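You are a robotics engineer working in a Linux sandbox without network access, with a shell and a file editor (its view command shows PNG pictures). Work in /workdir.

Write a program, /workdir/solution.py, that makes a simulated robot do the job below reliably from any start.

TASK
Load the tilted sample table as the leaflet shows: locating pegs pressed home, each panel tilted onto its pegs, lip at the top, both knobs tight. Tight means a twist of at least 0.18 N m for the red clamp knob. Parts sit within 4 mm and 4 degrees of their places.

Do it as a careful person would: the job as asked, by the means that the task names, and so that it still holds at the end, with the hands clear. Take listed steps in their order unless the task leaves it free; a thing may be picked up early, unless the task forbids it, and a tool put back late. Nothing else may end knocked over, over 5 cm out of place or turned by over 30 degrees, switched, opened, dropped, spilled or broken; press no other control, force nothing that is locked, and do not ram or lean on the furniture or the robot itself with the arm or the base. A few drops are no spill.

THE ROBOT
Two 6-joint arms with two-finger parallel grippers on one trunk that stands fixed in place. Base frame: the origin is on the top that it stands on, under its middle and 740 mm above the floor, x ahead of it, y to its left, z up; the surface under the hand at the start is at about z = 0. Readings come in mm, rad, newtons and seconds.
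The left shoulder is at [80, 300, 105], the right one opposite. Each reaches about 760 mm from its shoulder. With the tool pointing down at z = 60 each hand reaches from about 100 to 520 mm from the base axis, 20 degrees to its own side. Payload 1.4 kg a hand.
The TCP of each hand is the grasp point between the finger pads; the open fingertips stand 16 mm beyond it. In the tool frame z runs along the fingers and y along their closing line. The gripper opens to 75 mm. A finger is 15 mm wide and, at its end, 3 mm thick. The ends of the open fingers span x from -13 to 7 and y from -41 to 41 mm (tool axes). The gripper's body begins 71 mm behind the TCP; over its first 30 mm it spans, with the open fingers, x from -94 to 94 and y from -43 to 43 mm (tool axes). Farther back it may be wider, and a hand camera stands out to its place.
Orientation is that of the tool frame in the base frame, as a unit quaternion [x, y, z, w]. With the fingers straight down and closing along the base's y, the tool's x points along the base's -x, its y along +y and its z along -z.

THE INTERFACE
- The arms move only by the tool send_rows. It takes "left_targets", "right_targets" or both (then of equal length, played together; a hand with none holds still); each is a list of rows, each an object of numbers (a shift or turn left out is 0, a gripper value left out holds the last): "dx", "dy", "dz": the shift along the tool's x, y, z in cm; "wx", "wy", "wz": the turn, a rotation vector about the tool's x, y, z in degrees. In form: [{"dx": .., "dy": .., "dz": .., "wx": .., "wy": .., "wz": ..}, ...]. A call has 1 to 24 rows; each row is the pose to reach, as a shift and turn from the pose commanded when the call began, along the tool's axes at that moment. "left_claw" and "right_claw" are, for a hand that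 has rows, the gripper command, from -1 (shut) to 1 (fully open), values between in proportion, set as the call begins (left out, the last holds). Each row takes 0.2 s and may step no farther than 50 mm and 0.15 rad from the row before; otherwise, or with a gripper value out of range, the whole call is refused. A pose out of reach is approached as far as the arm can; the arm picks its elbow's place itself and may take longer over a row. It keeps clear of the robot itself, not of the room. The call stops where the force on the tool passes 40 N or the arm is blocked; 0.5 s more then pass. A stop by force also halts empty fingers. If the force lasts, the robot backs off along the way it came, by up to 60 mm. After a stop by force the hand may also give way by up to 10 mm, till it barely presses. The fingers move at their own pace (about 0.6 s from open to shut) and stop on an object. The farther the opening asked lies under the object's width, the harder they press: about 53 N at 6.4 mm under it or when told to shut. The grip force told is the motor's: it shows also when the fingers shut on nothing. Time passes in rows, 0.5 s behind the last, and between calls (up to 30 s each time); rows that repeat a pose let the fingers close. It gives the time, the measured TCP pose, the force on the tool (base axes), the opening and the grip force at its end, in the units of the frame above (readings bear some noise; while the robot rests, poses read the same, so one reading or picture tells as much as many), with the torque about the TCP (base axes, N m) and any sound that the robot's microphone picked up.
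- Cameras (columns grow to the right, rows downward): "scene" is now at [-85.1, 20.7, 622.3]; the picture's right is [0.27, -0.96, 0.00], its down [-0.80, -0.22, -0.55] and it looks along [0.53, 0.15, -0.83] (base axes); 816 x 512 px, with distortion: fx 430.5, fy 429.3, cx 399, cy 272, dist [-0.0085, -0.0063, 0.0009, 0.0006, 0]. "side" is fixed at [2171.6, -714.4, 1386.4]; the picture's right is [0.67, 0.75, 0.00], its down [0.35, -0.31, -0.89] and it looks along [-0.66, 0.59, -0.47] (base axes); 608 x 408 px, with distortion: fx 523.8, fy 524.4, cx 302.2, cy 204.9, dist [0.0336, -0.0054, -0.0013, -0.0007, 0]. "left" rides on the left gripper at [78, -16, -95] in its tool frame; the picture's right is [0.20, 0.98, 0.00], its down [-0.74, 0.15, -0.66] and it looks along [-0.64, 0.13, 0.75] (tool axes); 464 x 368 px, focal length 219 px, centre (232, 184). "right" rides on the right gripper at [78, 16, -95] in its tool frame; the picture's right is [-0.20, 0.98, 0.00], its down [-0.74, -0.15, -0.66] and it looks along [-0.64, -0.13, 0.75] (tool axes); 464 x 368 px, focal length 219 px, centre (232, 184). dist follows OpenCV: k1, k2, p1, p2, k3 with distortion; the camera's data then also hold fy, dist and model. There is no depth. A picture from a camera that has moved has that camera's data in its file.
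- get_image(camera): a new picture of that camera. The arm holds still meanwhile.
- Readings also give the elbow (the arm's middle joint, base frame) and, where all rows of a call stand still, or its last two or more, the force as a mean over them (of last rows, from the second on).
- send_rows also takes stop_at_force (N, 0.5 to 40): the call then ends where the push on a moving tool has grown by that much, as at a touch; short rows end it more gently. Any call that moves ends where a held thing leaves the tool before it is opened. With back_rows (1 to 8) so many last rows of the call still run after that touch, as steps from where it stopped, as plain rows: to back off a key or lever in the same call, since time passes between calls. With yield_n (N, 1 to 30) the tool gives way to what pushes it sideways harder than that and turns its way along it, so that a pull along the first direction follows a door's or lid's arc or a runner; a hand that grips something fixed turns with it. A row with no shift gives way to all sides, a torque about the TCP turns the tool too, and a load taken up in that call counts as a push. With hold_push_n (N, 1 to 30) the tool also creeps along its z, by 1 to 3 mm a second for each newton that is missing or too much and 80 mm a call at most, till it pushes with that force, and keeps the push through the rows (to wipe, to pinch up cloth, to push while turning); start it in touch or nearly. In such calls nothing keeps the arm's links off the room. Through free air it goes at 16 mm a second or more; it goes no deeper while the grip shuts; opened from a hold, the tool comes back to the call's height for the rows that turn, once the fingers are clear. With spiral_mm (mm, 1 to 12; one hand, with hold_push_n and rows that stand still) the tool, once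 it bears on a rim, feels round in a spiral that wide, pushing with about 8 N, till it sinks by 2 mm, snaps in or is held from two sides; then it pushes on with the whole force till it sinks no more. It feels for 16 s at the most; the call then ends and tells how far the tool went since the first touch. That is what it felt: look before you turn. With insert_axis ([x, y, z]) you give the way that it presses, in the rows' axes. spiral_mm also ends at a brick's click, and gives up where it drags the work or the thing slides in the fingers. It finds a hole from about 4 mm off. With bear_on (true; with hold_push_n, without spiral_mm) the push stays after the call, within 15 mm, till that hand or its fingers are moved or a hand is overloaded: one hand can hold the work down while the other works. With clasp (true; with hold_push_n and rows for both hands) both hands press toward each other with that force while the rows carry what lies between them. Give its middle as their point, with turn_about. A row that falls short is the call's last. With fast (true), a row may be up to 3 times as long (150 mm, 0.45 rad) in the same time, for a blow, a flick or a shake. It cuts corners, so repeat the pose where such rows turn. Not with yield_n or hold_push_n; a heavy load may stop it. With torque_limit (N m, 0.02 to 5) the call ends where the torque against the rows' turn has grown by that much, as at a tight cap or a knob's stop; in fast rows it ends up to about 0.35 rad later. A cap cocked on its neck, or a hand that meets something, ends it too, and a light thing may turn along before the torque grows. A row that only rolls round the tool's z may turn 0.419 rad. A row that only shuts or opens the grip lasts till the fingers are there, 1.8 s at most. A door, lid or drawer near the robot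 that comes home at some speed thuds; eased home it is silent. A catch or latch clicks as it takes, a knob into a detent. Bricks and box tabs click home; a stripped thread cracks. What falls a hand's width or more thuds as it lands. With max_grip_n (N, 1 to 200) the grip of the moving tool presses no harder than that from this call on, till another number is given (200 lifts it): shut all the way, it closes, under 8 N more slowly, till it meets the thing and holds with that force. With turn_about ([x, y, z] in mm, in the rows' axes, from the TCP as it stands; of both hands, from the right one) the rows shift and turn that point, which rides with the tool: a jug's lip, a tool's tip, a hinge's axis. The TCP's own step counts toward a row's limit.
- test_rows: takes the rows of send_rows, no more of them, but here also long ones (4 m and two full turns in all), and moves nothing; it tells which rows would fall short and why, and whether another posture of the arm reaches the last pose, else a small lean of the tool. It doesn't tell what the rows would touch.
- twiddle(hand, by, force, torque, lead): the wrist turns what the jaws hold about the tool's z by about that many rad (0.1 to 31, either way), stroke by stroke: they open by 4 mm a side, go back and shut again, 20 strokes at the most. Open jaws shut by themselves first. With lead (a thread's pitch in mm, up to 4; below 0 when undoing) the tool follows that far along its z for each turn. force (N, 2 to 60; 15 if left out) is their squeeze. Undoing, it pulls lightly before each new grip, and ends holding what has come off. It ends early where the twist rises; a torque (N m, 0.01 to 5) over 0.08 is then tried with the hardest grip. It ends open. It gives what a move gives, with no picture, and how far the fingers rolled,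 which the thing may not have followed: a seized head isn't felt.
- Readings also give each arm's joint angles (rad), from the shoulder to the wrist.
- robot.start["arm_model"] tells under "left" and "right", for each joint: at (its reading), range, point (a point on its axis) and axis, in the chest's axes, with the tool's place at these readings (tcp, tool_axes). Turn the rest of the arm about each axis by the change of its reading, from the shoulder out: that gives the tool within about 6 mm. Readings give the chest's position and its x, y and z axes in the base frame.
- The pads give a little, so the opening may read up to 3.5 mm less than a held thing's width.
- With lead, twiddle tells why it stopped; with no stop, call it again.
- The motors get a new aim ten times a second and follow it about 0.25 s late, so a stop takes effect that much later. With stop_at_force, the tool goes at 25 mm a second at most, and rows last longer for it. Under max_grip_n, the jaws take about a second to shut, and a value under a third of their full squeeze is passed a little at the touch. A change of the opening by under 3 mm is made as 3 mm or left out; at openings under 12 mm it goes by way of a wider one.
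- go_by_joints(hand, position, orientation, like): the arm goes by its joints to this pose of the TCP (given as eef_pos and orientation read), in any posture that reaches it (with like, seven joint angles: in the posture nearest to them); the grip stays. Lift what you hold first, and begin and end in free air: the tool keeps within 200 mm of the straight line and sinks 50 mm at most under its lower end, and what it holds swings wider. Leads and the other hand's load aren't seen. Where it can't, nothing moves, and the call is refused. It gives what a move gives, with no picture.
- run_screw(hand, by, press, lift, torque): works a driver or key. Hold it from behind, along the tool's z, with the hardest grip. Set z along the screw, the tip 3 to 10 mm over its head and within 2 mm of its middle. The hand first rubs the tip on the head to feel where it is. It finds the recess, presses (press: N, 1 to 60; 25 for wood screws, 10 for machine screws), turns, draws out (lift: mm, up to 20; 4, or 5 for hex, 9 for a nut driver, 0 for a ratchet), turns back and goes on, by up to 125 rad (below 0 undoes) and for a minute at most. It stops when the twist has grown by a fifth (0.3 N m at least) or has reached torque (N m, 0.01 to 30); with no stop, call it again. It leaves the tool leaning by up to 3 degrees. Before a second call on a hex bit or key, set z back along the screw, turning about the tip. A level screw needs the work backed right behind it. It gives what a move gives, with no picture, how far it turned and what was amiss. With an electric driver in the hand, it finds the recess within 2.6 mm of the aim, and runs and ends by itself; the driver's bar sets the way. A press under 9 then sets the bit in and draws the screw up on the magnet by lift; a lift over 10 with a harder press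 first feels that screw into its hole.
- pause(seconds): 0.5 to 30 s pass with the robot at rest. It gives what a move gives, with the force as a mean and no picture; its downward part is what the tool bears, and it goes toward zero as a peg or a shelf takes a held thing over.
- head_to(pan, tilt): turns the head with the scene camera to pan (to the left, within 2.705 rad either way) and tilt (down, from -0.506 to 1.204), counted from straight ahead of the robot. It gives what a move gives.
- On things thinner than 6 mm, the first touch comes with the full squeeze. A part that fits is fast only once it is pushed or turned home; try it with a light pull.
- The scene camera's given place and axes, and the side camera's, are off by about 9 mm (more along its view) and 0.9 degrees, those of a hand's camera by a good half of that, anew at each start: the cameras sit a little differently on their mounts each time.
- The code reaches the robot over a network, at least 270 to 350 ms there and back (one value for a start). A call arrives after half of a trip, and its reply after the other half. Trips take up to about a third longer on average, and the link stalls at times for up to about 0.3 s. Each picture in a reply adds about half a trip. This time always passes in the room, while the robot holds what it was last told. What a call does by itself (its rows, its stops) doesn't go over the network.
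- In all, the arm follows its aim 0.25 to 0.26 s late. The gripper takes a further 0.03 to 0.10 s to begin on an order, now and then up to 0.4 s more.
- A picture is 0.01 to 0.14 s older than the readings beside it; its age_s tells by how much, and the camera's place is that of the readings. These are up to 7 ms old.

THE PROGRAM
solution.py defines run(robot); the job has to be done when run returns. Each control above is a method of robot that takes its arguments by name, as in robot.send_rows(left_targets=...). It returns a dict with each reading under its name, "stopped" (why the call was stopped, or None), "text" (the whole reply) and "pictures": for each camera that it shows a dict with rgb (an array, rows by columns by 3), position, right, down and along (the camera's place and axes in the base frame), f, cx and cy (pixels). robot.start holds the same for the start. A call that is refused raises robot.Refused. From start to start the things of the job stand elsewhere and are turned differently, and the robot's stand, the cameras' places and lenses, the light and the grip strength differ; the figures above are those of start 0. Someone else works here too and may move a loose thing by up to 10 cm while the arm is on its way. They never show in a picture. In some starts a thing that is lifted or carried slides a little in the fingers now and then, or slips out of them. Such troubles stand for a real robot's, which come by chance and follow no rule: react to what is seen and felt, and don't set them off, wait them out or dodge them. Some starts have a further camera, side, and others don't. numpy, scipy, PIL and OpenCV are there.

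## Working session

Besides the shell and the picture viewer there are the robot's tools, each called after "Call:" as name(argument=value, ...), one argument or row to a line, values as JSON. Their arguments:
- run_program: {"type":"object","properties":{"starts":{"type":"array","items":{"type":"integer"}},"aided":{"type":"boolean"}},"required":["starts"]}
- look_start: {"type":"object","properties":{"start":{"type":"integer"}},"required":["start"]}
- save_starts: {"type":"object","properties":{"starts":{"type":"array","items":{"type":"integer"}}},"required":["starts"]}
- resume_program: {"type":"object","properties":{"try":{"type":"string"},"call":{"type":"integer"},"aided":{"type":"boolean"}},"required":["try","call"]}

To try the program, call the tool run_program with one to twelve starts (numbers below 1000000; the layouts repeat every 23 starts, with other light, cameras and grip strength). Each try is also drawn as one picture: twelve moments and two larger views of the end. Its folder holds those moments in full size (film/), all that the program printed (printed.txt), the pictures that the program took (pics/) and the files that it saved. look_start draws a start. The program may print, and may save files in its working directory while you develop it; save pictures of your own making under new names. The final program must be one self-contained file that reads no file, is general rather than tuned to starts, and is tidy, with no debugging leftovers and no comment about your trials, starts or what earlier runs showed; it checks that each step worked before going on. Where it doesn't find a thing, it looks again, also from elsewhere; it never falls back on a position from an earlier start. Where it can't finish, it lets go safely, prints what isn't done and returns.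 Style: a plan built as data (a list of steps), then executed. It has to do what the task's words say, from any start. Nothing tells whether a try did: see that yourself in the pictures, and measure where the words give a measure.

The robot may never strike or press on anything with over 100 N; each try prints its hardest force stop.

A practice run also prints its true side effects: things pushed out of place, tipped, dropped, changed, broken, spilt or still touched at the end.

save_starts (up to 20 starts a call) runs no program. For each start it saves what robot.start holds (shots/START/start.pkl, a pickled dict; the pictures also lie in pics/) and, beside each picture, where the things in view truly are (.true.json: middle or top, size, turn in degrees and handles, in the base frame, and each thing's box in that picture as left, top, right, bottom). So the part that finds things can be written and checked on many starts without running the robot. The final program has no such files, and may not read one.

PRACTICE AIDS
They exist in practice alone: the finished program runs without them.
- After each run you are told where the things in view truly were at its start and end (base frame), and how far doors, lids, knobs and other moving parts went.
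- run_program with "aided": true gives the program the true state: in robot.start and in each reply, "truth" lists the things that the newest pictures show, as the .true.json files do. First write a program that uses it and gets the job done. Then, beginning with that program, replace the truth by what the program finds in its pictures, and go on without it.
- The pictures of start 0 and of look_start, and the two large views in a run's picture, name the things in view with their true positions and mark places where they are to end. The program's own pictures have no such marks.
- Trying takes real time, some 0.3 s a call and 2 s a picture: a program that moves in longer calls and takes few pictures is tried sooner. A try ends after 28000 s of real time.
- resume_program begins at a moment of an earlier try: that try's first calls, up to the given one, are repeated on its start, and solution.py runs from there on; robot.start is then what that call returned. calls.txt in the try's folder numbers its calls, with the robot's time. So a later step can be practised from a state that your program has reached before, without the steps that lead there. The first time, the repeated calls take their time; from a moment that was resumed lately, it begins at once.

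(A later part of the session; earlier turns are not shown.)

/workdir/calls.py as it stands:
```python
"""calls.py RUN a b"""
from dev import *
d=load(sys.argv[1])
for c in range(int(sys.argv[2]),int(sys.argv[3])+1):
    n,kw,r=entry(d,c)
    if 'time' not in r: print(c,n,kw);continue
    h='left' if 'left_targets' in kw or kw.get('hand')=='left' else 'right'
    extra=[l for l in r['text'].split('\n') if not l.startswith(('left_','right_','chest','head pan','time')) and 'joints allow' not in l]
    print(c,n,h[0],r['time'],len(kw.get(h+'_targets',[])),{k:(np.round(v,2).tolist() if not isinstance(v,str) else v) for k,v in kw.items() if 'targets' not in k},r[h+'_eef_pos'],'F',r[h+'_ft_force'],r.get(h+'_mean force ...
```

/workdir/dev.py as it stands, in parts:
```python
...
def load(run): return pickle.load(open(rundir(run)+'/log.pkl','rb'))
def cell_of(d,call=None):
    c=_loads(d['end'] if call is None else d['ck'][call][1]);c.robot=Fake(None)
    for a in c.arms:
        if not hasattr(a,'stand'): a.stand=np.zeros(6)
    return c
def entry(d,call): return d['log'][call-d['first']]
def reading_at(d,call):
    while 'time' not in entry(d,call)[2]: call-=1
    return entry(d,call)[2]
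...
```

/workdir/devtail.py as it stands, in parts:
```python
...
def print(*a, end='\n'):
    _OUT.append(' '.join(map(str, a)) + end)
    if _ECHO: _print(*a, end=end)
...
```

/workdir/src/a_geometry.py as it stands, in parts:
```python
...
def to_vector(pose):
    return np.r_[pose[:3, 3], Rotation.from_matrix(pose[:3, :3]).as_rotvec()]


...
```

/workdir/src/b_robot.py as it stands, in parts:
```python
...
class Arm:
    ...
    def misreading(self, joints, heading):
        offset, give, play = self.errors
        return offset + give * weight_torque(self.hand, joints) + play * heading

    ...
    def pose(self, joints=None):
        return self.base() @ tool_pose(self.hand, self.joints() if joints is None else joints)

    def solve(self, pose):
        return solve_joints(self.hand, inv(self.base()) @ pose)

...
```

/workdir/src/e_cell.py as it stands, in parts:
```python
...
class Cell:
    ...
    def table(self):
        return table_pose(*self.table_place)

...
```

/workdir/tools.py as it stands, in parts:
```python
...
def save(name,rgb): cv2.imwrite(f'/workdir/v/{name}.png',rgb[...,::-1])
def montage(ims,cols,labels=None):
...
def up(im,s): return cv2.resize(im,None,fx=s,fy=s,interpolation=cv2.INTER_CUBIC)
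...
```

```bash
cd /workdir && export OMP_NUM_THREADS=1 && cat > t10.py <<'E'
from dev import *
np.set_printoptions(precision=2)
for f in sorted(glob.glob('runs/04[01]_start*')):
    d=pickle.load(open(f+'/log.pkl','rb'));c=cell_of(d);a=c.left
    if f.endswith('t4'): continue
    for k,s in enumerate(a.sightings[:2]):
        v=d['views'][k];p=entry(d,v['call'])[2]['pictures']['left'];r=reading_at(d,v['call'])
        qm=s.read+a.misreading(s.read,s.heading);true=c.table()@inv(s.seen)@inv(a.mount)
        e=to_vector(inv(a.pose(qm))@true)
        print(f[9:],k,'age',p['age_s'],'q',s.read,'dq(pic-call)',((s.read-np.delete(r['left_joint angles'],2))*1000).round(),'tool err',(e*[1,1,1,1e3,1e3,1e3]).round(),'dq',((a.solve(true)-qm)*1000).round())
E
python3 t10.py
```

```text
start1 0 age 0.034 q [ 0.99 -0.88  1.81  1.4   1.9   0.6 ] dq(pic-call) [-29.  -8.   7.  -1. -14.  -1.] tool err [ -3.   3.   0.   1. -12.  -9.] dq [-120.  -15.    9.  -29.  -83.  -79.]
start1 1 age 0.028 q [ 0.74 -0.18  1.45  1.43  1.96  0.43] dq(pic-call) [-0. -1.  4. -2.  1.  1.] tool err [ 1. -0.  1. -1. -2.  1.] dq [ 3. -3.  7. -4.  3.  2.]
start2 0 age 0.097 q [ 1.07 -0.87  1.81  1.43  1.99  0.67] dq(pic-call) [-3. -1.  3. -8. -1.  2.] tool err [  2.  -6.  -2.  46. -21.  22.] dq [129. -18.   8.   4.  61.  65.]
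start2 1 age 0.106 q [ 0.72 -0.2   1.4   1.4   1.94  0.36] dq(pic-call) [ 3. -2.  4. -1. 11. 10.] tool err [ -1.  12.   3. -18.   5. -37.] dq [-54.  -9.  11.  -7.  -9. -10.]
start3 0 age 0.046 q [ 1.02 -0.87  1.79  1.4   1.91  0.62] dq(pic-call) [-0.  1. -4.  4. -5. 10.] tool err [ -3.   7.   2. -12. -17. -33.] dq [-193.  -25.   22.  -42. -126. -101.]
start3 1 age 0.02 q [ 0.93 -0.25  1.47  1.46  1.91  0.6 ] dq(pic-call) [  4.  -0.  -1.   2. -10.  -2.] tool err [ 3. -4. -1. 12. -2. 17.] dq [17. -5.  8. -5. -2. -3.]
start1 0 age 0.047 q [ 1.   -0.88  1.81  1.39  1.91  0.61] dq(pic-call) [-2. -2.  4. -1.  7.  4.] tool err [-1.  2.  0.  5. -7. -3.] dq [-81. -15.  10. -21. -60. -57.]
start1 1 age 0.035 q [ 0.73 -0.18  1.44  1.42  1.96  0.41] dq(pic-call) [-0. -1.  4. -3.  1. -1.] tool err [ 1. -1.  1. -2. -2.  1.] dq [ 5. -4. 10. -5.  4.  4.]
start10 0 age 0.036 q [ 1.01 -0.87  1.8   1.39  1.92  0.61] dq(pic-call) [-7.  2. -1. -2. -5. -5.] tool err [ 1.  2.  0.  6. -7.  1.] dq [-42. -19.  15. -14. -31. -34.]
start10 1 age 0.041 q [ 0.76 -0.11  1.36  1.42  1.99  0.37] dq(pic-call) [-0.  5. -9.  4.  0. -1.] tool err [ 1. -0.  0. -1. -1.  0.] dq [ 3. -2.  5. -2.  2.  2.]
start11 0 age 0.019 q [ 1.04 -0.87  1.81  1.41  1.93  0.63] dq(pic-call) [-21.  -3.   5.  -6.  -8.  -8.] tool err [ -2.   4.   1.   4. -19. -16.] dq [-146.  -29.   24.  -49. -102.  -94.]
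start11 1 age 0.023 q [ 0.87 -0.31  1.54  1.44  1.87  0.58] dq(pic-call) [-13.  -1.   6.  -4.  -7.  -8.] tool err [ 1.  0.  1.  1. -3. -0.] dq [ 0. -7. 11. -7.  1. -1.]
start12 0 age 0.099 q [ 0.97 -0.87  1.8   1.39  1.87  0.58] dq(pic-call) [-12.   0.  -2.  -1. -13.   3.] tool err [ -3.   6.   2. -14. -20. -35.] dq [-135.  -21.   21.  -37.  -80.  -61.]
start12 1 age 0.078 q [ 0.88 -0.02  1.31  1.39  1.88  0.56] dq(pic-call) [-8.  1. -2.  1. -0.  3.] tool err [ 0. -0.  0.  1. -2.  2.] dq [ 2. -3.  5. -3.  1. -1.]
start14 0 age 0.046 q [ 1.04 -0.87  1.8   1.42  1.95  0.64] dq(pic-call) [-45.  -5.   4.  -9. -38. -33.] tool err [ 1.  0. -0.  7. -6.  2.] dq [ 12. -10.   6.  -3.   6.   4.]
start14 1 age 0.052 q [ 0.94 -0.3   1.5   1.39  1.9   0.6 ] dq(pic-call) [-2. -1. -0. -0. -3.  0.] tool err [ 1.  1.  1. -1. -1. -0.] dq [-1. -6. 10. -5.  1. -1.]
start22 0 age 0.033 q [ 1.09 -0.87  1.81  1.43  1.98  0.68] dq(pic-call) [12.  1.  0.  3.  7.  9.] tool err [ 1.  1. -0.  6. -3. -2.] dq [ -5. -13.  10.  -6.  -6.  -6.]
start22 1 age 0.042 q [ 1.31 -0.05  1.4   1.35  2.16  0.91] dq(pic-call) [2. 1. 1. 1. 1. 1.] tool err [ 1.  0.  0. -2. -4.  1.] dq [ 3. -2.  6. -3.  5.  2.]
start5 0 age 0.111 q [ 1.08 -0.87  1.8   1.43  1.98  0.67] dq(pic-call) [-5. -3.  3. -2. -7. -4.] tool err [  2.  -1.  -1.  35. -11.  13.] dq [ -5. -29.  18. -22. -26. -30.]
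start5 1 age 0.122 q [ 0.73 -0.19  1.39  1.38  1.92  0.41] dq(pic-call) [10. -1.  2. -2.  3.  1.] tool err [ 0.  0.  1. -2. -2. -2.] dq [ 0. -4.  7. -4.  3.  2.]
start6 0 age 0.036 q [ 0.99 -0.88  1.81  1.4   1.88  0.58] dq(pic-call) [-19.  -3.   3.   5. -13. -13.] tool err [ -2.  12.   1. -23.   5. -45.] dq [-329.  -13.   11.  -22. -229. -173.]
start6 1 age 0.027 q [ 0.91 -0.27  1.52  1.43  1.93  0.58] dq(pic-call) [-4.  3. -1. -1. -3. -6.] tool err [  6. -12.  -5.  30. -13.  60.] dq [ 68. -10.  10.  -6.  13.  -6.]
start7 0 age 0.119 q [ 0.99 -0.88  1.81  1.39  1.9   0.59] dq(pic-call) [-19.  -3.   5.  -8. -14. -13.] tool err [ 0.  1. -1.  4. -5. -2.] dq [-19.  -9.   3.  -5. -15. -14.]
start7 1 age 0.116 q [ 0.75 -0.4   1.57  1.43  1.83  0.4 ] dq(pic-call) [-3.  1.  1. -3. -2. -1.] tool err [ 1.  0.  0. -0. -1.  1.] dq [ 2. -4.  6. -3.  2.  1.]
start8 0 age 0.11 q [ 0.96 -0.88  1.8   1.38  1.87  0.56] dq(pic-call) [ 3.  1. -3.  4.  6. 10.] tool err [ -4.  14.   3. -31.   5. -58.] dq [-355.   -3.   11.  -22. -249. -167.]
start8 1 age 0.128 q [0.9  0.   1.26 1.5  2.06 0.56] dq(pic-call) [ 1.  3. -6.  4.  7.  4.] tool err [  4. -23. -14.  -3. -73.  58.] dq [127.  -3.   1.  -6.  90.  41.]
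start9 0 age 0.022 q [ 1.03 -0.86  1.76  1.43  1.94  0.63] dq(pic-call) [10.  1. -5.  3. -5. -2.] tool err [ 2. -1. -1.  7. -4. -2.] dq [72. -4.  0. 19. 45. 57.]
start9 1 age 0.051 q [ 0.92 -0.05  1.3   1.33  1.9   0.6 ] dq(pic-call) [ 0.  0. -4.  1.  1. -0.] tool err [ 0.  1.  0. -3. -0. -1.] dq [ 0. -1.  2.  0.  3.  2.]
```

```bash
cd /workdir && export OMP_NUM_THREADS=1 && python3 calls.py 41_8 90 112 | cut -c1-170; python3 - <<'E'
from dev import *
d=load('41_8');c=cell_of(d);vs=[v for v in d['views'] if 88<v['call']<114]
ims=[up(entry(d,v['call'])[2]['pictures'][v['hand']]['rgb'][40:220,110:350],3) for v in vs];lab=[f"8:{v['call']}{v['hand'][0]}" for v in vs]
d=load('41_14');vs=[v for v in d['views'] if 144<v['call']<168]
ims+=[up(entry(d,v['call'])[2]['pictures'][v['hand']]['rgb'][40:220,110:350],3) for v in vs];lab+=[f"14:{v['call']}{v['hand'][0]}" for v in vs]
save('a',montage([cv2.resize(i,None,fx=.66,fy=.66) for i in ims],4,lab))
E
python3 calls.py 41_14 145 162 | cut -c1-170
```

```text
90 get_image {'camera': 'left'}
91 send_rows l 190.7 4 {} [351.9, -52.3, 100.0] F [-1.2, 0.2, 2.3]  w 18.5 []
92 send_rows l 193.0 7 {} [363.1, -52.4, 88.7] F [-2.4, 1.0, 2.4]  w 18.5 []
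93 send_rows l 194.5 3 {} [364.1, -52.0, 88.5] F [-5.7, -2.5, 6.7]  w 18.5 []
94 send_rows l 196.2 4 {} [365.1, -51.6, 87.7] F [-11.9, -1.6, 12.1] [-12.54, -1.14, 12.26] w 18.5 []
95 send_rows l 197.8 4 {} [365.9, -51.1, 87.4] F [-15.3, -1.8, 16.5] [-17.02, -1.57, 17.34] w 18.5 []
96 send_rows l 199.5 4 {} [366.7, -50.6, 86.7] F [-23.4, -2.2, 21.1] [-22.97, -1.72, 20.61] w 18.5 []
97 send_rows l 201.3 5 {} [363.1, -52.3, 88.8] F [-2.2, 3.1, -1.0]  w 18.5 []
98 send_rows l 203.3 5 {} [335.4, -53.2, 109.9] F [1.8, -1.3, -2.8]  w 18.5 []
99 send_rows l 204.7 3 {} [333.8, -50.2, 113.7] F [3.4, -6.3, -0.2]  w 18.5 []
100 get_image {'camera': 'left'}
101 send_rows l 207.0 4 {} [350.8, -51.6, 99.6] F [-3.0, 0.2, 2.1]  w 18.5 []
102 send_rows l 209.3 7 {} [362.9, -52.1, 88.6] F [-3.7, 0.5, 3.1]  w 18.5 []
103 send_rows l 210.7 3 {} [364.0, -51.7, 88.3] F [-8.6, 3.7, 3.7]  w 18.5 []
104 send_rows l 212.4 4 {} [365.2, -51.3, 87.6] F [-12.2, 1.8, 10.4] [-12.95, 0.83, 10.32] w 18.5 []
105 send_rows l 214.0 4 {} [365.8, -51.0, 87.1] F [-18.2, 1.7, 14.7] [-18.63, 1.67, 14.73] w 18.5 []
106 send_rows l 215.7 4 {} [366.9, -50.2, 86.6] F [-22.1, -2.4, 20.5] [-22.47, -2.96, 20.87] w 18.5 []
107 send_rows l 217.5 5 {} [363.8, -52.8, 90.6] F [-1.0, -1.5, 1.2]  w 18.5 []
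108 send_rows l 219.4 5 {} [334.8, -53.0, 110.0] F [1.5, 0.3, -3.3]  w 18.5 []
109 send_rows r 221.1 3 {'max_grip_n': 200, 'right_claw': 0.17} [230.9, -455.5, 283.7] F [1.0, -0.5, -0.9] [0.07, -0.7, -0.41] w 44.4 []
110 send_rows l 225.3 11 {} [287.0, -51.9, 71.8] F [2.6, -5.0, 0.2]  w 18.5 []
111 send_rows l 227.0 4 {} [286.5, -52.4, 41.5] F [0.8, 0.9, 2.1]  w 18.5 []
112 send_rows l 228.7 4 {} [285.8, -53.9, 29.7] F [0.3, -0.2, 2.0]  w 18.5 []
145 send_rows l 295.6 14 {} [243.2, 454.0, 287.2] F [1.2, -1.1, -1.9]  w 44.4 []
146 send_rows r 300.2 18 {'right_claw': 1.0} [306.4, -291.6, 186.4] F [0.8, -0.9, 1.3]  w 75.1 []
147 send_rows r 304.6 18 {'right_claw': 1.0} [274.4, -102.4, 76.3] F [0.8, -1.6, 3.8]  w 75.1 []
148 get_image {'camera': 'right'}
149 send_rows r 307.7 4 {'right_claw': -0.31} [274.9, -102.9, 42.9] F [0.6, 0.1, 1.9]  w 25.9 []
150 send_rows r 308.9 2 {} [275.0, -105.2, 38.1] F [-0.3, -1.8, 0.4]  w 25.9 []
151 send_rows r 310.2 2 {} [275.8, -104.6, 40.2] F [3.0, 2.5, 0.3]  w 25.9 []
152 send_rows r 311.8 4 {} [276.3, -103.7, 21.5] F [0.1, 2.8, 2.6]  w 25.9 []
153 send_rows r 313.5 3 {'max_grip_n': 200, 'right_claw': -1.0} [275.7, -104.1, 20.8] F [-0.2, 1.3, 1.6] [0.34, 1.01, 1.62] w 6.3 []
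154 send_rows r 315.1 4 {} [275.1, -104.4, 55.8] F [0.7, 0.3, -3.3]  w 6.3 []
155 send_rows r 320.4 20 {} [258.1, -106.9, 67.3] F [-0.3, -0.6, 0.2]  w 6.7 []
156 send_rows r 325.2 20 {} [255.0, -57.3, 105.3] F [-0.6, -0.2, 0.2]  w 6.7 []
157 get_image {'camera': 'right'}
158 send_rows l 330.2 17 {'left_claw': 1.0} [204.1, 17.1, 151.0] F [2.6, -0.6, 1.3]  w 75.1 []
159 get_image {'camera': 'left'}
160 send_rows l 335.1 17 {} [241.4, 458.2, 284.7] F [-1.7, -0.3, -6.2]  w 75.1 []
161 send_rows r 341.5 19 {} [182.5, -96.4, 104.2] F [-3.5, -4.5, -3.7]  w 6.7 []
162 send_rows r 346.1 19 {} [218.7, -18.0, 75.4] F [-0.3, -5.5, -2.0]  w 6.7 []
```

View /workdir/v/a.png

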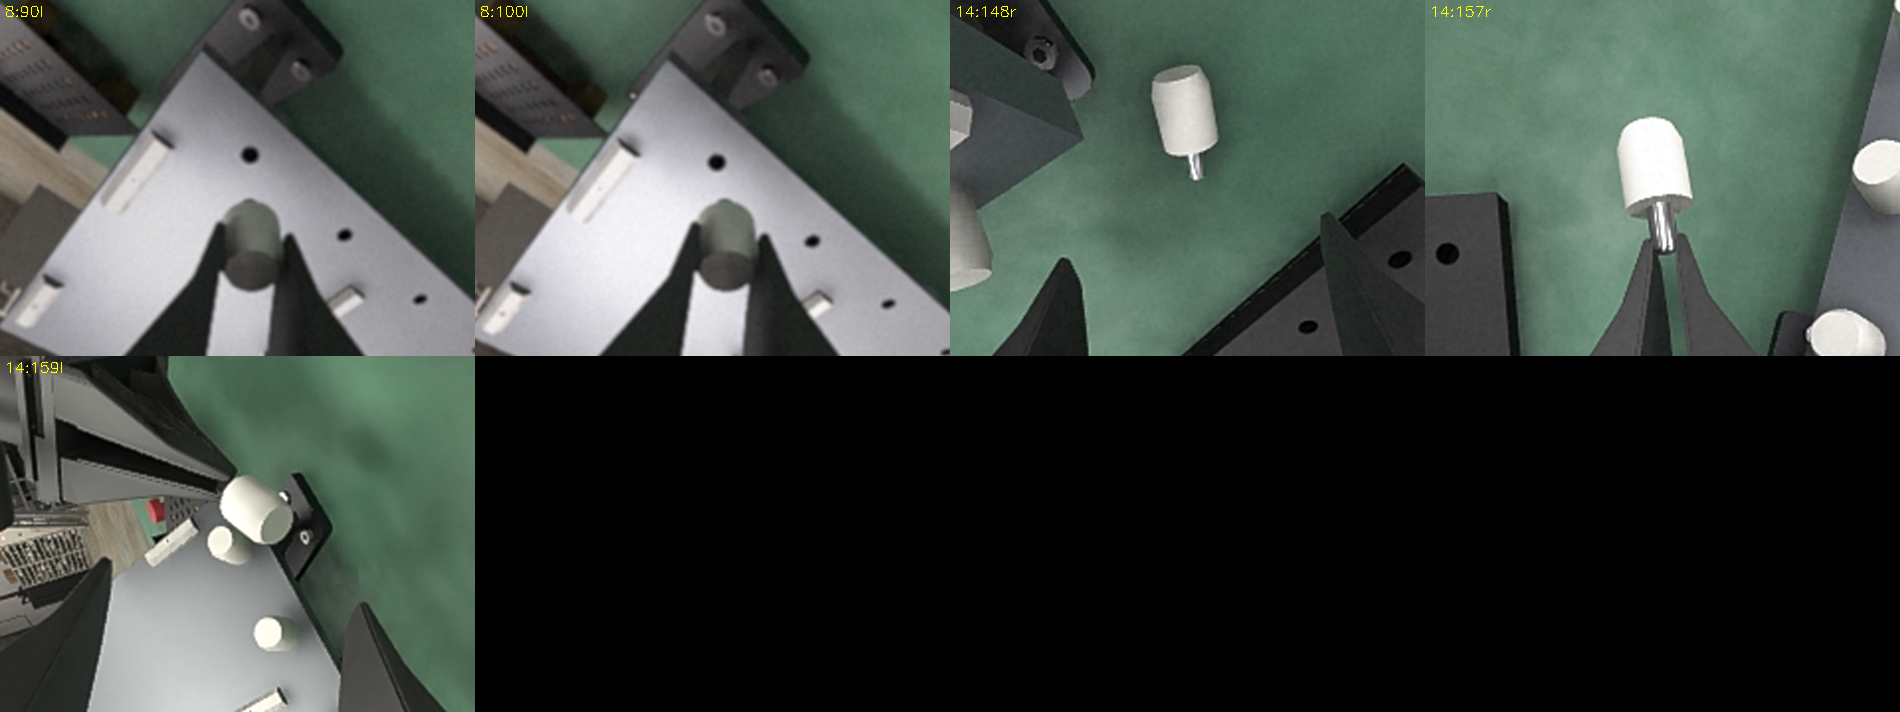

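```bash
cd /workdir && wc -l src/*.py && cat src/a_geometry.py src/b_robot.py
```

```text
  120 src/a_geometry.py
  333 src/b_robot.py
  202 src/c_camera.py
  128 src/d_table.py
  283 src/d_things.py
  183 src/e_cell.py
  278 src/f_hands.py
  331 src/g_jobs.py
   70 src/h_plan.py
 1928 total
"""Load the tilted sample table: six locating pegs, three panels, two clamp knobs.

Lengths are in mm and angles in rad. A pose is a 4 x 4 matrix in the base frame.
The job is the list PLAN at the end of the file; run() works through it.
"""
import itertools
from dataclasses import dataclass, replace

import cv2
import numpy as np
from numpy.linalg import inv, norm
from scipy.optimize import least_squares
from scipy.sparse.csgraph import dijkstra
from scipy.spatial.transform import Rotation

X, Y, Z = 0, 1, 2
DEG = np.pi / 180


class Setback(Exception):
    """A step did not work out; it may be tried again."""


# ---------------------------------------------------------------- geometry

def shift(x=0.0, y=0.0, z=0.0):
    x, y, z = np.broadcast_arrays(x, y, z)
    pose = np.tile(np.eye(4), x.shape + (1, 1))
    pose[..., :3, 3] = np.stack([x, y, z], -1)
    return pose


def turn(axis, angle):
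    pose = np.tile(np.eye(4), np.shape(angle) + (1, 1))
    i, j = (axis + 1) % 3, (axis + 2) % 3
    pose[..., i, i] = pose[..., j, j] = np.cos(angle)
    pose[..., j, i] = np.sin(angle)
    pose[..., i, j] = -np.sin(angle)
    return pose


def frame(rotation, position):
    pose = shift(*position)
    pose[:3, :3] = rotation
    return pose


def from_vector(vector):
    """The pose of a shift and a rotation vector."""
    return frame(cv2.Rodrigues(np.array(vector[3:], float))[0], vector[:3])


def to_vector(pose):
    return np.r_[pose[:3, 3], Rotation.from_matrix(pose[:3, :3]).as_rotvec()]


def carry(pose, points):
    """Points, given in the frame of a pose, in the frame outside it."""
    points = np.asarray(points, float)
    if points.ndim == 1:
        return pose[..., :3, :3] @ points + pose[..., :3, 3]
    return points @ np.swapaxes(pose[..., :3, :3], -1, -2) + pose[..., None, :3, 3]


def place(pose):
    return pose[..., :3, 3]


def unit(vector):
    return vector / (norm(vector, axis=-1, keepdims=True) + 1e-12)


def between(start, end, share):
    """The pose that lies a share of the straight way from start to end."""
    return start @ from_vector(to_vector(inv(start) @ end) * share)


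def pointing(yaw, pitch, roll=0.0):
    """A tool whose fingers lean from straight down by pitch, toward the bearing yaw."""
    return turn(Z, yaw) @ turn(Y, np.pi - pitch) @ turn(Z, roll)


def grid(*ranges):
    """All combinations of the values, as one flat array for each range."""
    return [values.ravel() for values in np.meshgrid(*ranges, indexing='ij')]


def circle(radius, z=0.0, count=24):
    angle = np.arange(count) * 2 * np.pi / count
    return np.c_[radius * np.cos(angle), radius * np.sin(angle), np.full(count, float(z))]


def corners(low, high):
    return np.array(list(itertools.product(*zip(low, high))), float)


def box(pose, low, high):
    """An obstacle: the way into its own frame and its half sizes."""
    low, high = np.array(low, float), np.array(high, float)
    return inv(pose @ shift(*(low + high) / 2)), (high - low) / 2


def box_distance(obstacle, points):
    inward, half = obstacle
    beyond = np.abs(points @ inward[:3, :3].T + inward[:3, 3]) - half
    return norm(np.maximum(beyond, 0), axis=-1) + np.minimum(beyond.max(-1), 0)


def balls(start, end, radius, count):
    return np.c_[np.linspace(start, end, count), np.full(count, radius)]


def ball_gap(several, single):
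    """For each of several sets of balls, the gap to one other set, up to 60 mm."""
    (centres, radii), (theirs, sizes) = several, single
    near = np.all((theirs > centres.min((0, 1)) - 165) & (theirs < centres.max((0, 1)) + 165), -1)
    squares = (centres ** 2).sum(-1)[..., None] + (theirs[near] ** 2).sum(-1) - 2 * centres @ theirs[near].T
    return (np.sqrt(np.abs(squares)) - radii[:, None] - sizes[near]).min((1, 2), initial=60)


# ---------------------------------------------------------------- the arms

SIDE = {'left': -1, 'right': 1}
LOWEST = np.array([-2.583, -1.535, 0.035, -1.535, 0.035, -2.059])
HIGHEST = np.array([3.019, 2.059, 3.054, 1.535, 3.106, 2.059])
SHOULDER = np.array([20.0, 0, 105])
UPPER_ARM = 264.0
FOREARM = np.array([-60.0, 0, 245])
WRIST = 74.0
TOOL = np.array([44.0, 0, 166.3])
FINGERTIP = 16.0
FULL_OPENING = 75.0
STICTION = np.array([4.5, 9, 10, 7.5, 8.5, 7]) / 1000    # how far each joint trails its command
STIFFNESS = np.array([80, 80, 80, 10, 10, 10])          # in N m per rad
# What a joint's reading lacks, in mrad: a fixed part, a part per N m of load, and its play.
USUAL_ERRORS = np.array([[0, 7, -6, 20, 3, 0], [0, 0.55, 0.9, 2.5, 10.5, 0], [-2.6, -0.25, 0.15, -0.2, -0.65, -0.6]]) / 1000
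ERROR_DOUBT = np.array([[12, 7, 10, 42, 32, 45], [0.1, 0.4, 0.9, 2.5, 2.5, 0.1], [0.5, 0.3, 0.3, 0.3, 0.5, 0.4]]) / 1000
# How the arm's foot stands off its nominal place, as a shift and a rotation vector.
USUAL_STAND = np.array([5, -1, -3.5, 0, -0.018, 0])
STAND_DOUBT = np.array([12, 3.5, 2.5, 0.005, 0.006, 1e-4])
JOINT_COST = np.array([1.0, 1.0, 0.8, 0.5, 0.4, 0.3])
ROW_SHIFT, ROW_TURN, ROWS = 36.0, 0.115, 24
ROW_KEYS = ('dx', 'dy', 'dz', 'wx', 'wy', 'wz')
ROOM = 20.0    # clearance on the way from one place to another


def foot(hand):
    return np.array([60.0, -300.0 * SIDE[hand], 0])


def links(hand, joints):
    """The frames of upper arm, forearm, wrist and tool."""
    side, q = SIDE[hand], np.moveaxis(joints, -1, 0)
    upper = shift(*foot(hand)) @ turn(Z, side * q[0]) @ shift(*SHOULDER) @ turn(Y, q[1])
    fore = upper @ shift(z=UPPER_ARM) @ turn(Y, q[2])
    wrist = fore @ shift(*FOREARM) @ turn(Y, q[3])
    tool = (wrist @ shift(z=WRIST) @ turn(X, side * (q[4] - np.pi / 2))
            @ turn(Z, side * q[5]) @ shift(*TOOL))
    return upper, fore, wrist, tool


def tool_pose(hand, joints):
    return links(hand, joints)[3]


def solve_joints(hand, pose):
    """The joint angles for a tool pose, elbow up; NaN where it lies too far."""
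    side = SIDE[hand]
    x, y, z = np.moveaxis(carry(pose, -TOOL) - foot(hand), -1, 0)
    bearing = np.arctan2(y, x)
    local = turn(Z, -bearing) @ pose
    pitch = np.arctan2(local[..., 0, 2], local[..., 2, 2]) % (2 * np.pi)
    out = np.hypot(x, y) - SHOULDER[X] - WRIST * np.sin(pitch)
    up = z - SHOULDER[Z] - WRIST * np.cos(pitch)
    fore = norm(FOREARM)
    cosine = (out ** 2 + up ** 2 - UPPER_ARM ** 2 - fore ** 2) / (2 * UPPER_ARM * fore)
    bend = np.arccos(np.where(np.abs(cosine) <= 1, cosine, np.nan))
    lift = np.arctan2(out, up) - np.arctan2(fore * np.sin(bend), UPPER_ARM + fore * np.cos(bend))
    elbow = bend + np.arctan2(-FOREARM[X], FOREARM[Z])
    return np.stack([side * bearing, lift, elbow, pitch - lift - elbow,
                     np.pi / 2 - side * np.arcsin(np.clip(local[..., 1, 2], -1, 1)),
                     side * np.arctan2(local[..., 1, 0], local[..., 1, 1])], -1)


def leeway(joints):
    """How far the joints are from their limits, a stretched elbow and a folded wrist."""
    low = np.maximum(LOWEST, [-2.2, -1.2, 0.55, -9, 0.35, -9])
    high = np.minimum(HIGHEST, [2.2, 9, 2.85, 9, 2.8, 9])
    return np.nan_to_num(np.minimum(joints - low, high - joints).min(-1), nan=-1.0)


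def weight_torque(hand, joints):
    """Roughly what the arm's own weight asks of each joint, in N m."""
    upper, fore, wrist, tool = links(hand, joints)
    masses = [(1.5, carry(upper, [0, 0, UPPER_ARM / 2])), (1.0, carry(fore, FOREARM / 2)),
              (0.9, carry(wrist, [-25, 0, WRIST])), (0.8, carry(tool, [-40, 0, -85]))]
    hinges = [(place(link), link[..., :3, Y]) for link in (upper, fore, wrist)]
    hinges.append((carry(wrist, [0, 0, WRIST]), SIDE[hand] * wrist[..., :3, X]))
    torque = np.zeros(np.shape(joints))
    for k, (point, axis) in enumerate(hinges):
        for mass, centre in masses[k:]:
            lever = centre - point
            torque[..., k + 1] += mass * 9.81e-3 * (lever[..., X] * axis[..., Y] - lever[..., Y] * axis[..., X])
    return torque


def row_lengths(poses):
    """The steps from each pose to the next, counted in rows."""
    turns = Rotation.from_matrix((inv(poses[:-1]) @ poses[1:])[:, :3, :3]).magnitude()
    return np.maximum(norm(np.diff(place(poses), axis=0), axis=-1) / ROW_SHIFT, turns / ROW_TURN)


def finger_balls(opening):
    """Balls (x, y, z, radius) that fill the fingers, in the tool frame."""
    parts = []
    for side, (back, count) in itertools.product((-1, 1), ((1.5, 3), (8, 3), (16, 4), (26, 4), (38, 5), (52, 5))):
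        radius = 1.5 + 0.17 * back
        y, z = side * (opening / 2 + radius), FINGERTIP - back
        parts.append(balls([6 - radius, y, z], [-6 - back + 1.4 * radius, y, z], radius, count))
    return np.vstack(parts)


def body_balls(hand):
    """Balls that fill the gripper's body and its camera."""
    parts = [balls([-74, side * 24, -80], [-13, side * 24, -80], 21, 3) for side in (-1, 1)]
    parts += [balls([-86, side * 38, -57], [-2, side * 38, -57], 9, 5) for side in (-1, 1)]
    parts.append(balls([-44, 0, -120], [-44, 0, -165], 35, 2))
    parts.append(balls([20, 8 * SIDE[hand], -112], [55, 12 * SIDE[hand], -110], 13, 2))
    return np.vstack(parts + [[86, 16 * SIDE[hand], -105, 22]])


LINK_BALLS = (balls([0, 0, 0], [0, 0, UPPER_ARM], 52, 5),
              balls([-60, 0, 0], [-60, 0, 220], 42, 5),
              np.array([[0, 0, 0, 42], [-55, 0, WRIST, 44], [0, 0, WRIST, 40]], float))


class Arm:
    """One arm: where it truly is, what it would touch, and how to move it."""

    def __init__(self, cell, hand):
        self.cell, self.hand = cell, hand
        self.aim = self.read_joints()     # the joint command that stands
        self.heading = np.zeros(6)        # the way each joint went last
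        self.errors = USUAL_ERRORS
        self.stand = USUAL_STAND
        self.told_mount = inv(self.read_pose()) @ camera_pose(cell.reading['pictures'][hand])
        self.mount = self.told_mount
        self.sightings = []
        self.held = None                  # a thing, with its pose in the tool frame

    def read(self, name):
        return self.cell.reading[f'{self.hand}_{name}']

    def read_pose(self):
        return frame(Rotation.from_quat(self.read('orientation')).as_matrix(), self.read('eef_pos'))

    def read_joints(self):
        return np.delete(self.read('joint angles'), 2)

    def width(self):
        return float(self.read('gripper_width'))

    def slack(self):
        return np.clip(self.aim - self.read_joints(), -STICTION, STICTION)

    def misreading(self, joints, heading):
        offset, give, play = self.errors
        return offset + give * weight_torque(self.hand, joints) + play * heading

    def joints(self):
        return self.read_joints() + self.misreading(self.read_joints(), self.heading)

    def base(self):
        return shift(*foot(self.hand)) @ from_vector(self.stand) @ shift(*-foot(self.hand))

    def pose(self, joints=None):
        return self.base() @ tool_pose(self.hand, self.joints() if joints is None else joints)

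    def solve(self, pose):
        return solve_joints(self.hand, inv(self.base()) @ pose)

    def shape(self, joints, opening=None, held=None, snug=0.0):
        """The centres and radii of the balls that fill the arm, from the shoulder out.

        Fingers and load, whose places are known best, count as thinner by snug.
        """
        held = held or self.held
        tip = [finger_balls(self.width() if opening is None else opening)] + ([held.balls()] if held else [])
        groups = LINK_BALLS + (np.vstack([body_balls(self.hand), np.vstack(tip) - [0, 0, 0, snug]]),)
        centres = [carry(self.base() @ link, group[:, :3]) for link, group in zip(links(self.hand, joints), groups)]
        return np.concatenate(centres, -2), np.concatenate([group[:, 3] for group in groups])

    def clearance(self, joints, ignore=(), **outfit):
        """For each posture, the gap to the nearest obstacle, up to 60 mm."""
        centres, radii = self.shape(np.atleast_2d(joints), **outfit)
        upper, outer = len(LINK_BALLS[0]), sum(map(len, LINK_BALLS[:2]))
        gap = np.minimum((centres[..., Z] - radii).min(-1), 60)
        middle, sweep = centres.mean(0), norm(np.ptp(centres, axis=0), axis=-1)
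        for name, obstacle in self.cell.obstacles():
            if name not in ignore and name != self.hand:
                near = box_distance(obstacle, middle) < 60 + radii + sweep
                if near.any():
                    gap = np.minimum(gap, (box_distance(obstacle, centres[:, near]) - radii[near]).min(-1))
        own = np.concatenate([centres[:, :upper], np.tile(foot(self.hand) + [0, 0, 45], (len(centres), 1, 1))], 1)
        apart = norm(centres[:, outer:, None] - own[:, None], axis=-1) - radii[outer:, None] - 55
        gap = np.minimum(gap, apart.min((1, 2)))
        other = self.cell.other(self)
        if other not in ignore:
            gap = np.minimum(gap, ball_gap((centres, radii), other.shape(other.joints())))
        return gap

    def route(self, goal, opening=None):
        """Postures that lead clear of everything from here to the goal."""
        ends = np.array([self.joints(), goal])
        end_gaps = self.clearance(ends, opening=opening)

        def is_free(a, b):
            way = np.linspace(a, b, 3 + int(norm((b - a) * JOINT_COST) / 0.025))
            near_ends = end_gaps - 1.5 + 40 * norm((way[:, None] - ends) * JOINT_COST, axis=-1)
            return np.all(self.clearance(way, opening=opening) >= np.minimum(near_ends.min(1), ROOM))

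        if is_free(*ends):
            return [goal]
        raised = self.solve(np.array([move for pose in self.pose(ends) for far in (30, 70, 120)
                                      for move in (shift(z=far) @ pose, pose @ shift(z=-far))]))
        for spread in (0.15, 0.3, 0.6):
            share = self.cell.chance.uniform(size=(70, 1))
            drawn = (ends[0] + share * (ends[1] - ends[0]) + spread * np.array([0, -1, 0, 0, 0, 0])
                     + spread * self.cell.chance.normal(size=(70, 6)))
            nodes = np.vstack([raised, drawn])
            nodes = nodes[leeway(nodes) > 0.03]
            nodes = np.vstack([ends, nodes[self.clearance(nodes, opening=opening) > min(ROOM, end_gaps.min() + 10)]])
            length = norm((nodes[:, None] - nodes) * JOINT_COST, axis=-1) + 0.1
            checked = set()
            for _ in range(150):
                before = dijkstra(length, indices=0, return_predecessors=True)[1]
                if before[1] < 0:
                    break
                chain = [1]
                while chain[0] != 0:
                    chain.insert(0, before[chain[0]])
                for edge in zip(chain, chain[1:]):
                    if edge not in checked and not is_free(*nodes[list(edge)]):
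                        length[edge] = length[edge[::-1]] = 0
                        break
                    checked.add(edge)
                else:
                    return list(nodes[chain[1:]])
        raise Setback(f'no free way for the {self.hand} arm')

    def send(self, aims, opening=None, heading=None, learn=0.25, **options):
        """One call whose rows are the given joint commands, with more between where they lie far apart."""
        way = np.array([self.aim, *aims])
        if np.isnan(way).any():
            raise Setback(f'out of reach for the {self.hand} arm')
        parts = np.ceil(row_lengths(tool_pose(self.hand, way)) / (3.5 if options.get('fast') else 1.2) + 1e-9).astype(int)
        way = np.vstack([np.linspace(a, b, count + 1)[1:] for a, b, count in zip(way, way[1:], parts)])
        steps = np.array([to_vector(pose) for pose in inv(tool_pose(self.hand, self.aim)) @ tool_pose(self.hand, way)])
        rows = [dict(zip(ROW_KEYS, step.tolist())) for step in steps / [10, 10, 10, DEG, DEG, DEG]]
        if opening is not None:
            options[f'{self.hand}_claw'] = float(np.clip(2 * opening / FULL_OPENING - 1, -1, 1))
        before = self.read_joints()
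        reply = self.cell.call('send_rows', **{f'{self.hand}_targets': rows}, **options)
        after = self.read_joints()
        moved = np.abs(after - before) > 0.0015
        self.heading = np.where(moved, np.sign(after - before) if heading is None else heading, self.heading)
        lead = aims[-1] - after
        usual = np.where(moved, self.heading * STICTION, np.clip(lead, -STICTION, STICTION))
        self.aim = after if reply['stopped'] else aims[-1] + learn * np.clip(usual - lead, -0.012, 0.012)
        return reply

    def follow(self, postures, opening=None, pace=1.0, **options):
        """Move through true postures, easing in and out and leading each joint by its stiction."""
        way = np.array([self.joints()] + list(postures))
        way = np.vstack([way[:1]] + [np.linspace(a, b, 13)[1:] for a, b in zip(way, way[1:])])
        effort = np.maximum(row_lengths(self.pose(way)), np.abs(np.diff(way, axis=0)).max(-1) / 0.2)
        along = np.r_[0, np.cumsum(effort / pace + 1e-9)]
        calls = int(along[-1] / (ROWS - 4)) + 1
        count = int(np.ceil(along[-1] / calls)) + 2
        speed = np.minimum(np.minimum(np.arange(1, count + 1), np.arange(count, 0, -1)) / 3, 1)
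        last = way[0]
        for call in range(calls):
            aims, heading, slack = [], self.heading, self.slack()
            for at in (call + np.cumsum(speed) / speed.sum()) * along[-1] / calls:
                posture = np.array([np.interp(at, along, column) for column in way.T])
                slack = np.clip(slack + 12 * (posture - last), -STICTION, STICTION)
                heading = np.where(np.abs(slack) >= STICTION, np.sign(slack), heading)
                aims.append(posture - self.misreading(posture, heading) + slack)
                last = posture
            reply = self.send(aims, opening, heading, **options)
            if reply['stopped']:
                break
        return reply

    def must(self, reply):
        if reply['stopped']:
            raise Setback(f"the {self.hand} arm was stopped: {reply['stopped']}")

    def go(self, goal, opening=None):
        """Move by a free route to a pose or posture."""
        goal = self.solve(goal) if np.ndim(goal) == 2 else goal
        if leeway(goal) < 0:
            raise Setback(f'out of reach for the {self.hand} arm')
        self.must(self.follow(self.route(goal, max(self.width(), opening or 0)), opening))

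    def line(self, goal, opening=None, pace=0.5, **options):
        """Move the tool straight to a pose."""
        start = self.pose()
        step = to_vector(inv(start) @ goal)
        count = 1 + int(norm(step[:3]) / 10 + norm(step[3:]) / 0.1)
        postures = self.solve(np.array([between(start, goal, k / count) for k in range(1, count + 1)]))
        if leeway(postures[-1]) < -0.03 or np.isnan(postures).any():
            raise Setback(f'out of reach for the {self.hand} arm')
        return self.follow(postures, opening, pace, **options)

    def settle(self, goal, within=1.3, tries=3, depth=1.0, about=np.eye(4), lever=30):
        """Correct what the soft joints leave of the way to a pose in free air.

        A joint that has to turn back jumps a little, so as few as possible are moved.
        """
        weights, goal = np.array([1, 1, depth, lever, lever, lever]), goal @ about
        for _ in range(tries):
            back = inv(self.pose() @ about)
            miss = weights * to_vector(back @ goal)
            nudged = back @ self.pose(self.joints() + 1e-4 * np.eye(6)) @ about
            slopes = np.array([weights * to_vector(pose) for pose in nudged]).T / 1e-4
            choices = []
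            for used in itertools.product((0, 1), repeat=6):
                part = slopes * used
                step = np.linalg.solve(part.T @ part + 400 * np.eye(6), part.T @ miss)
                jump = np.where(step * self.heading < 0, 0.003, 0.0012) * norm(part, axis=0)
                choices.append((norm(np.r_[miss - slopes @ step, jump]), step))
            left, step = min(choices, key=lambda choice: choice[0])
            if norm(miss) < max(within, 1.15 * left):
                break
            heading = np.where(step != 0, np.sign(step), self.heading)
            step -= self.errors[2] * (heading - self.heading)
            lead = np.maximum(0.65 * STICTION, np.minimum(heading * (self.aim - self.read_joints()), 1.5 * STICTION))
            aim = np.where(step != 0, self.read_joints() + step + heading * lead, self.aim)
            self.must(self.send([(self.aim + aim) / 2, aim], heading=heading, learn=0))
        return norm(weights * to_vector(inv(self.pose() @ about) @ goal))

    def strain(self, forces, point):
        """The joint offsets at which the soft joints bear with forces on a point of the tool."""
        nudged = carry(self.pose(self.joints() + 1e-4 * np.eye(6)), point)
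        return 10 * np.asarray(forces) @ (nudged - carry(self.pose(), point)).T / STIFFNESS

    def grip(self, opening, force=200):
        """Open or shut the fingers on the spot; gives their width."""
        self.send([self.aim] * 3, opening, learn=0, max_grip_n=force)
        return self.width()
```

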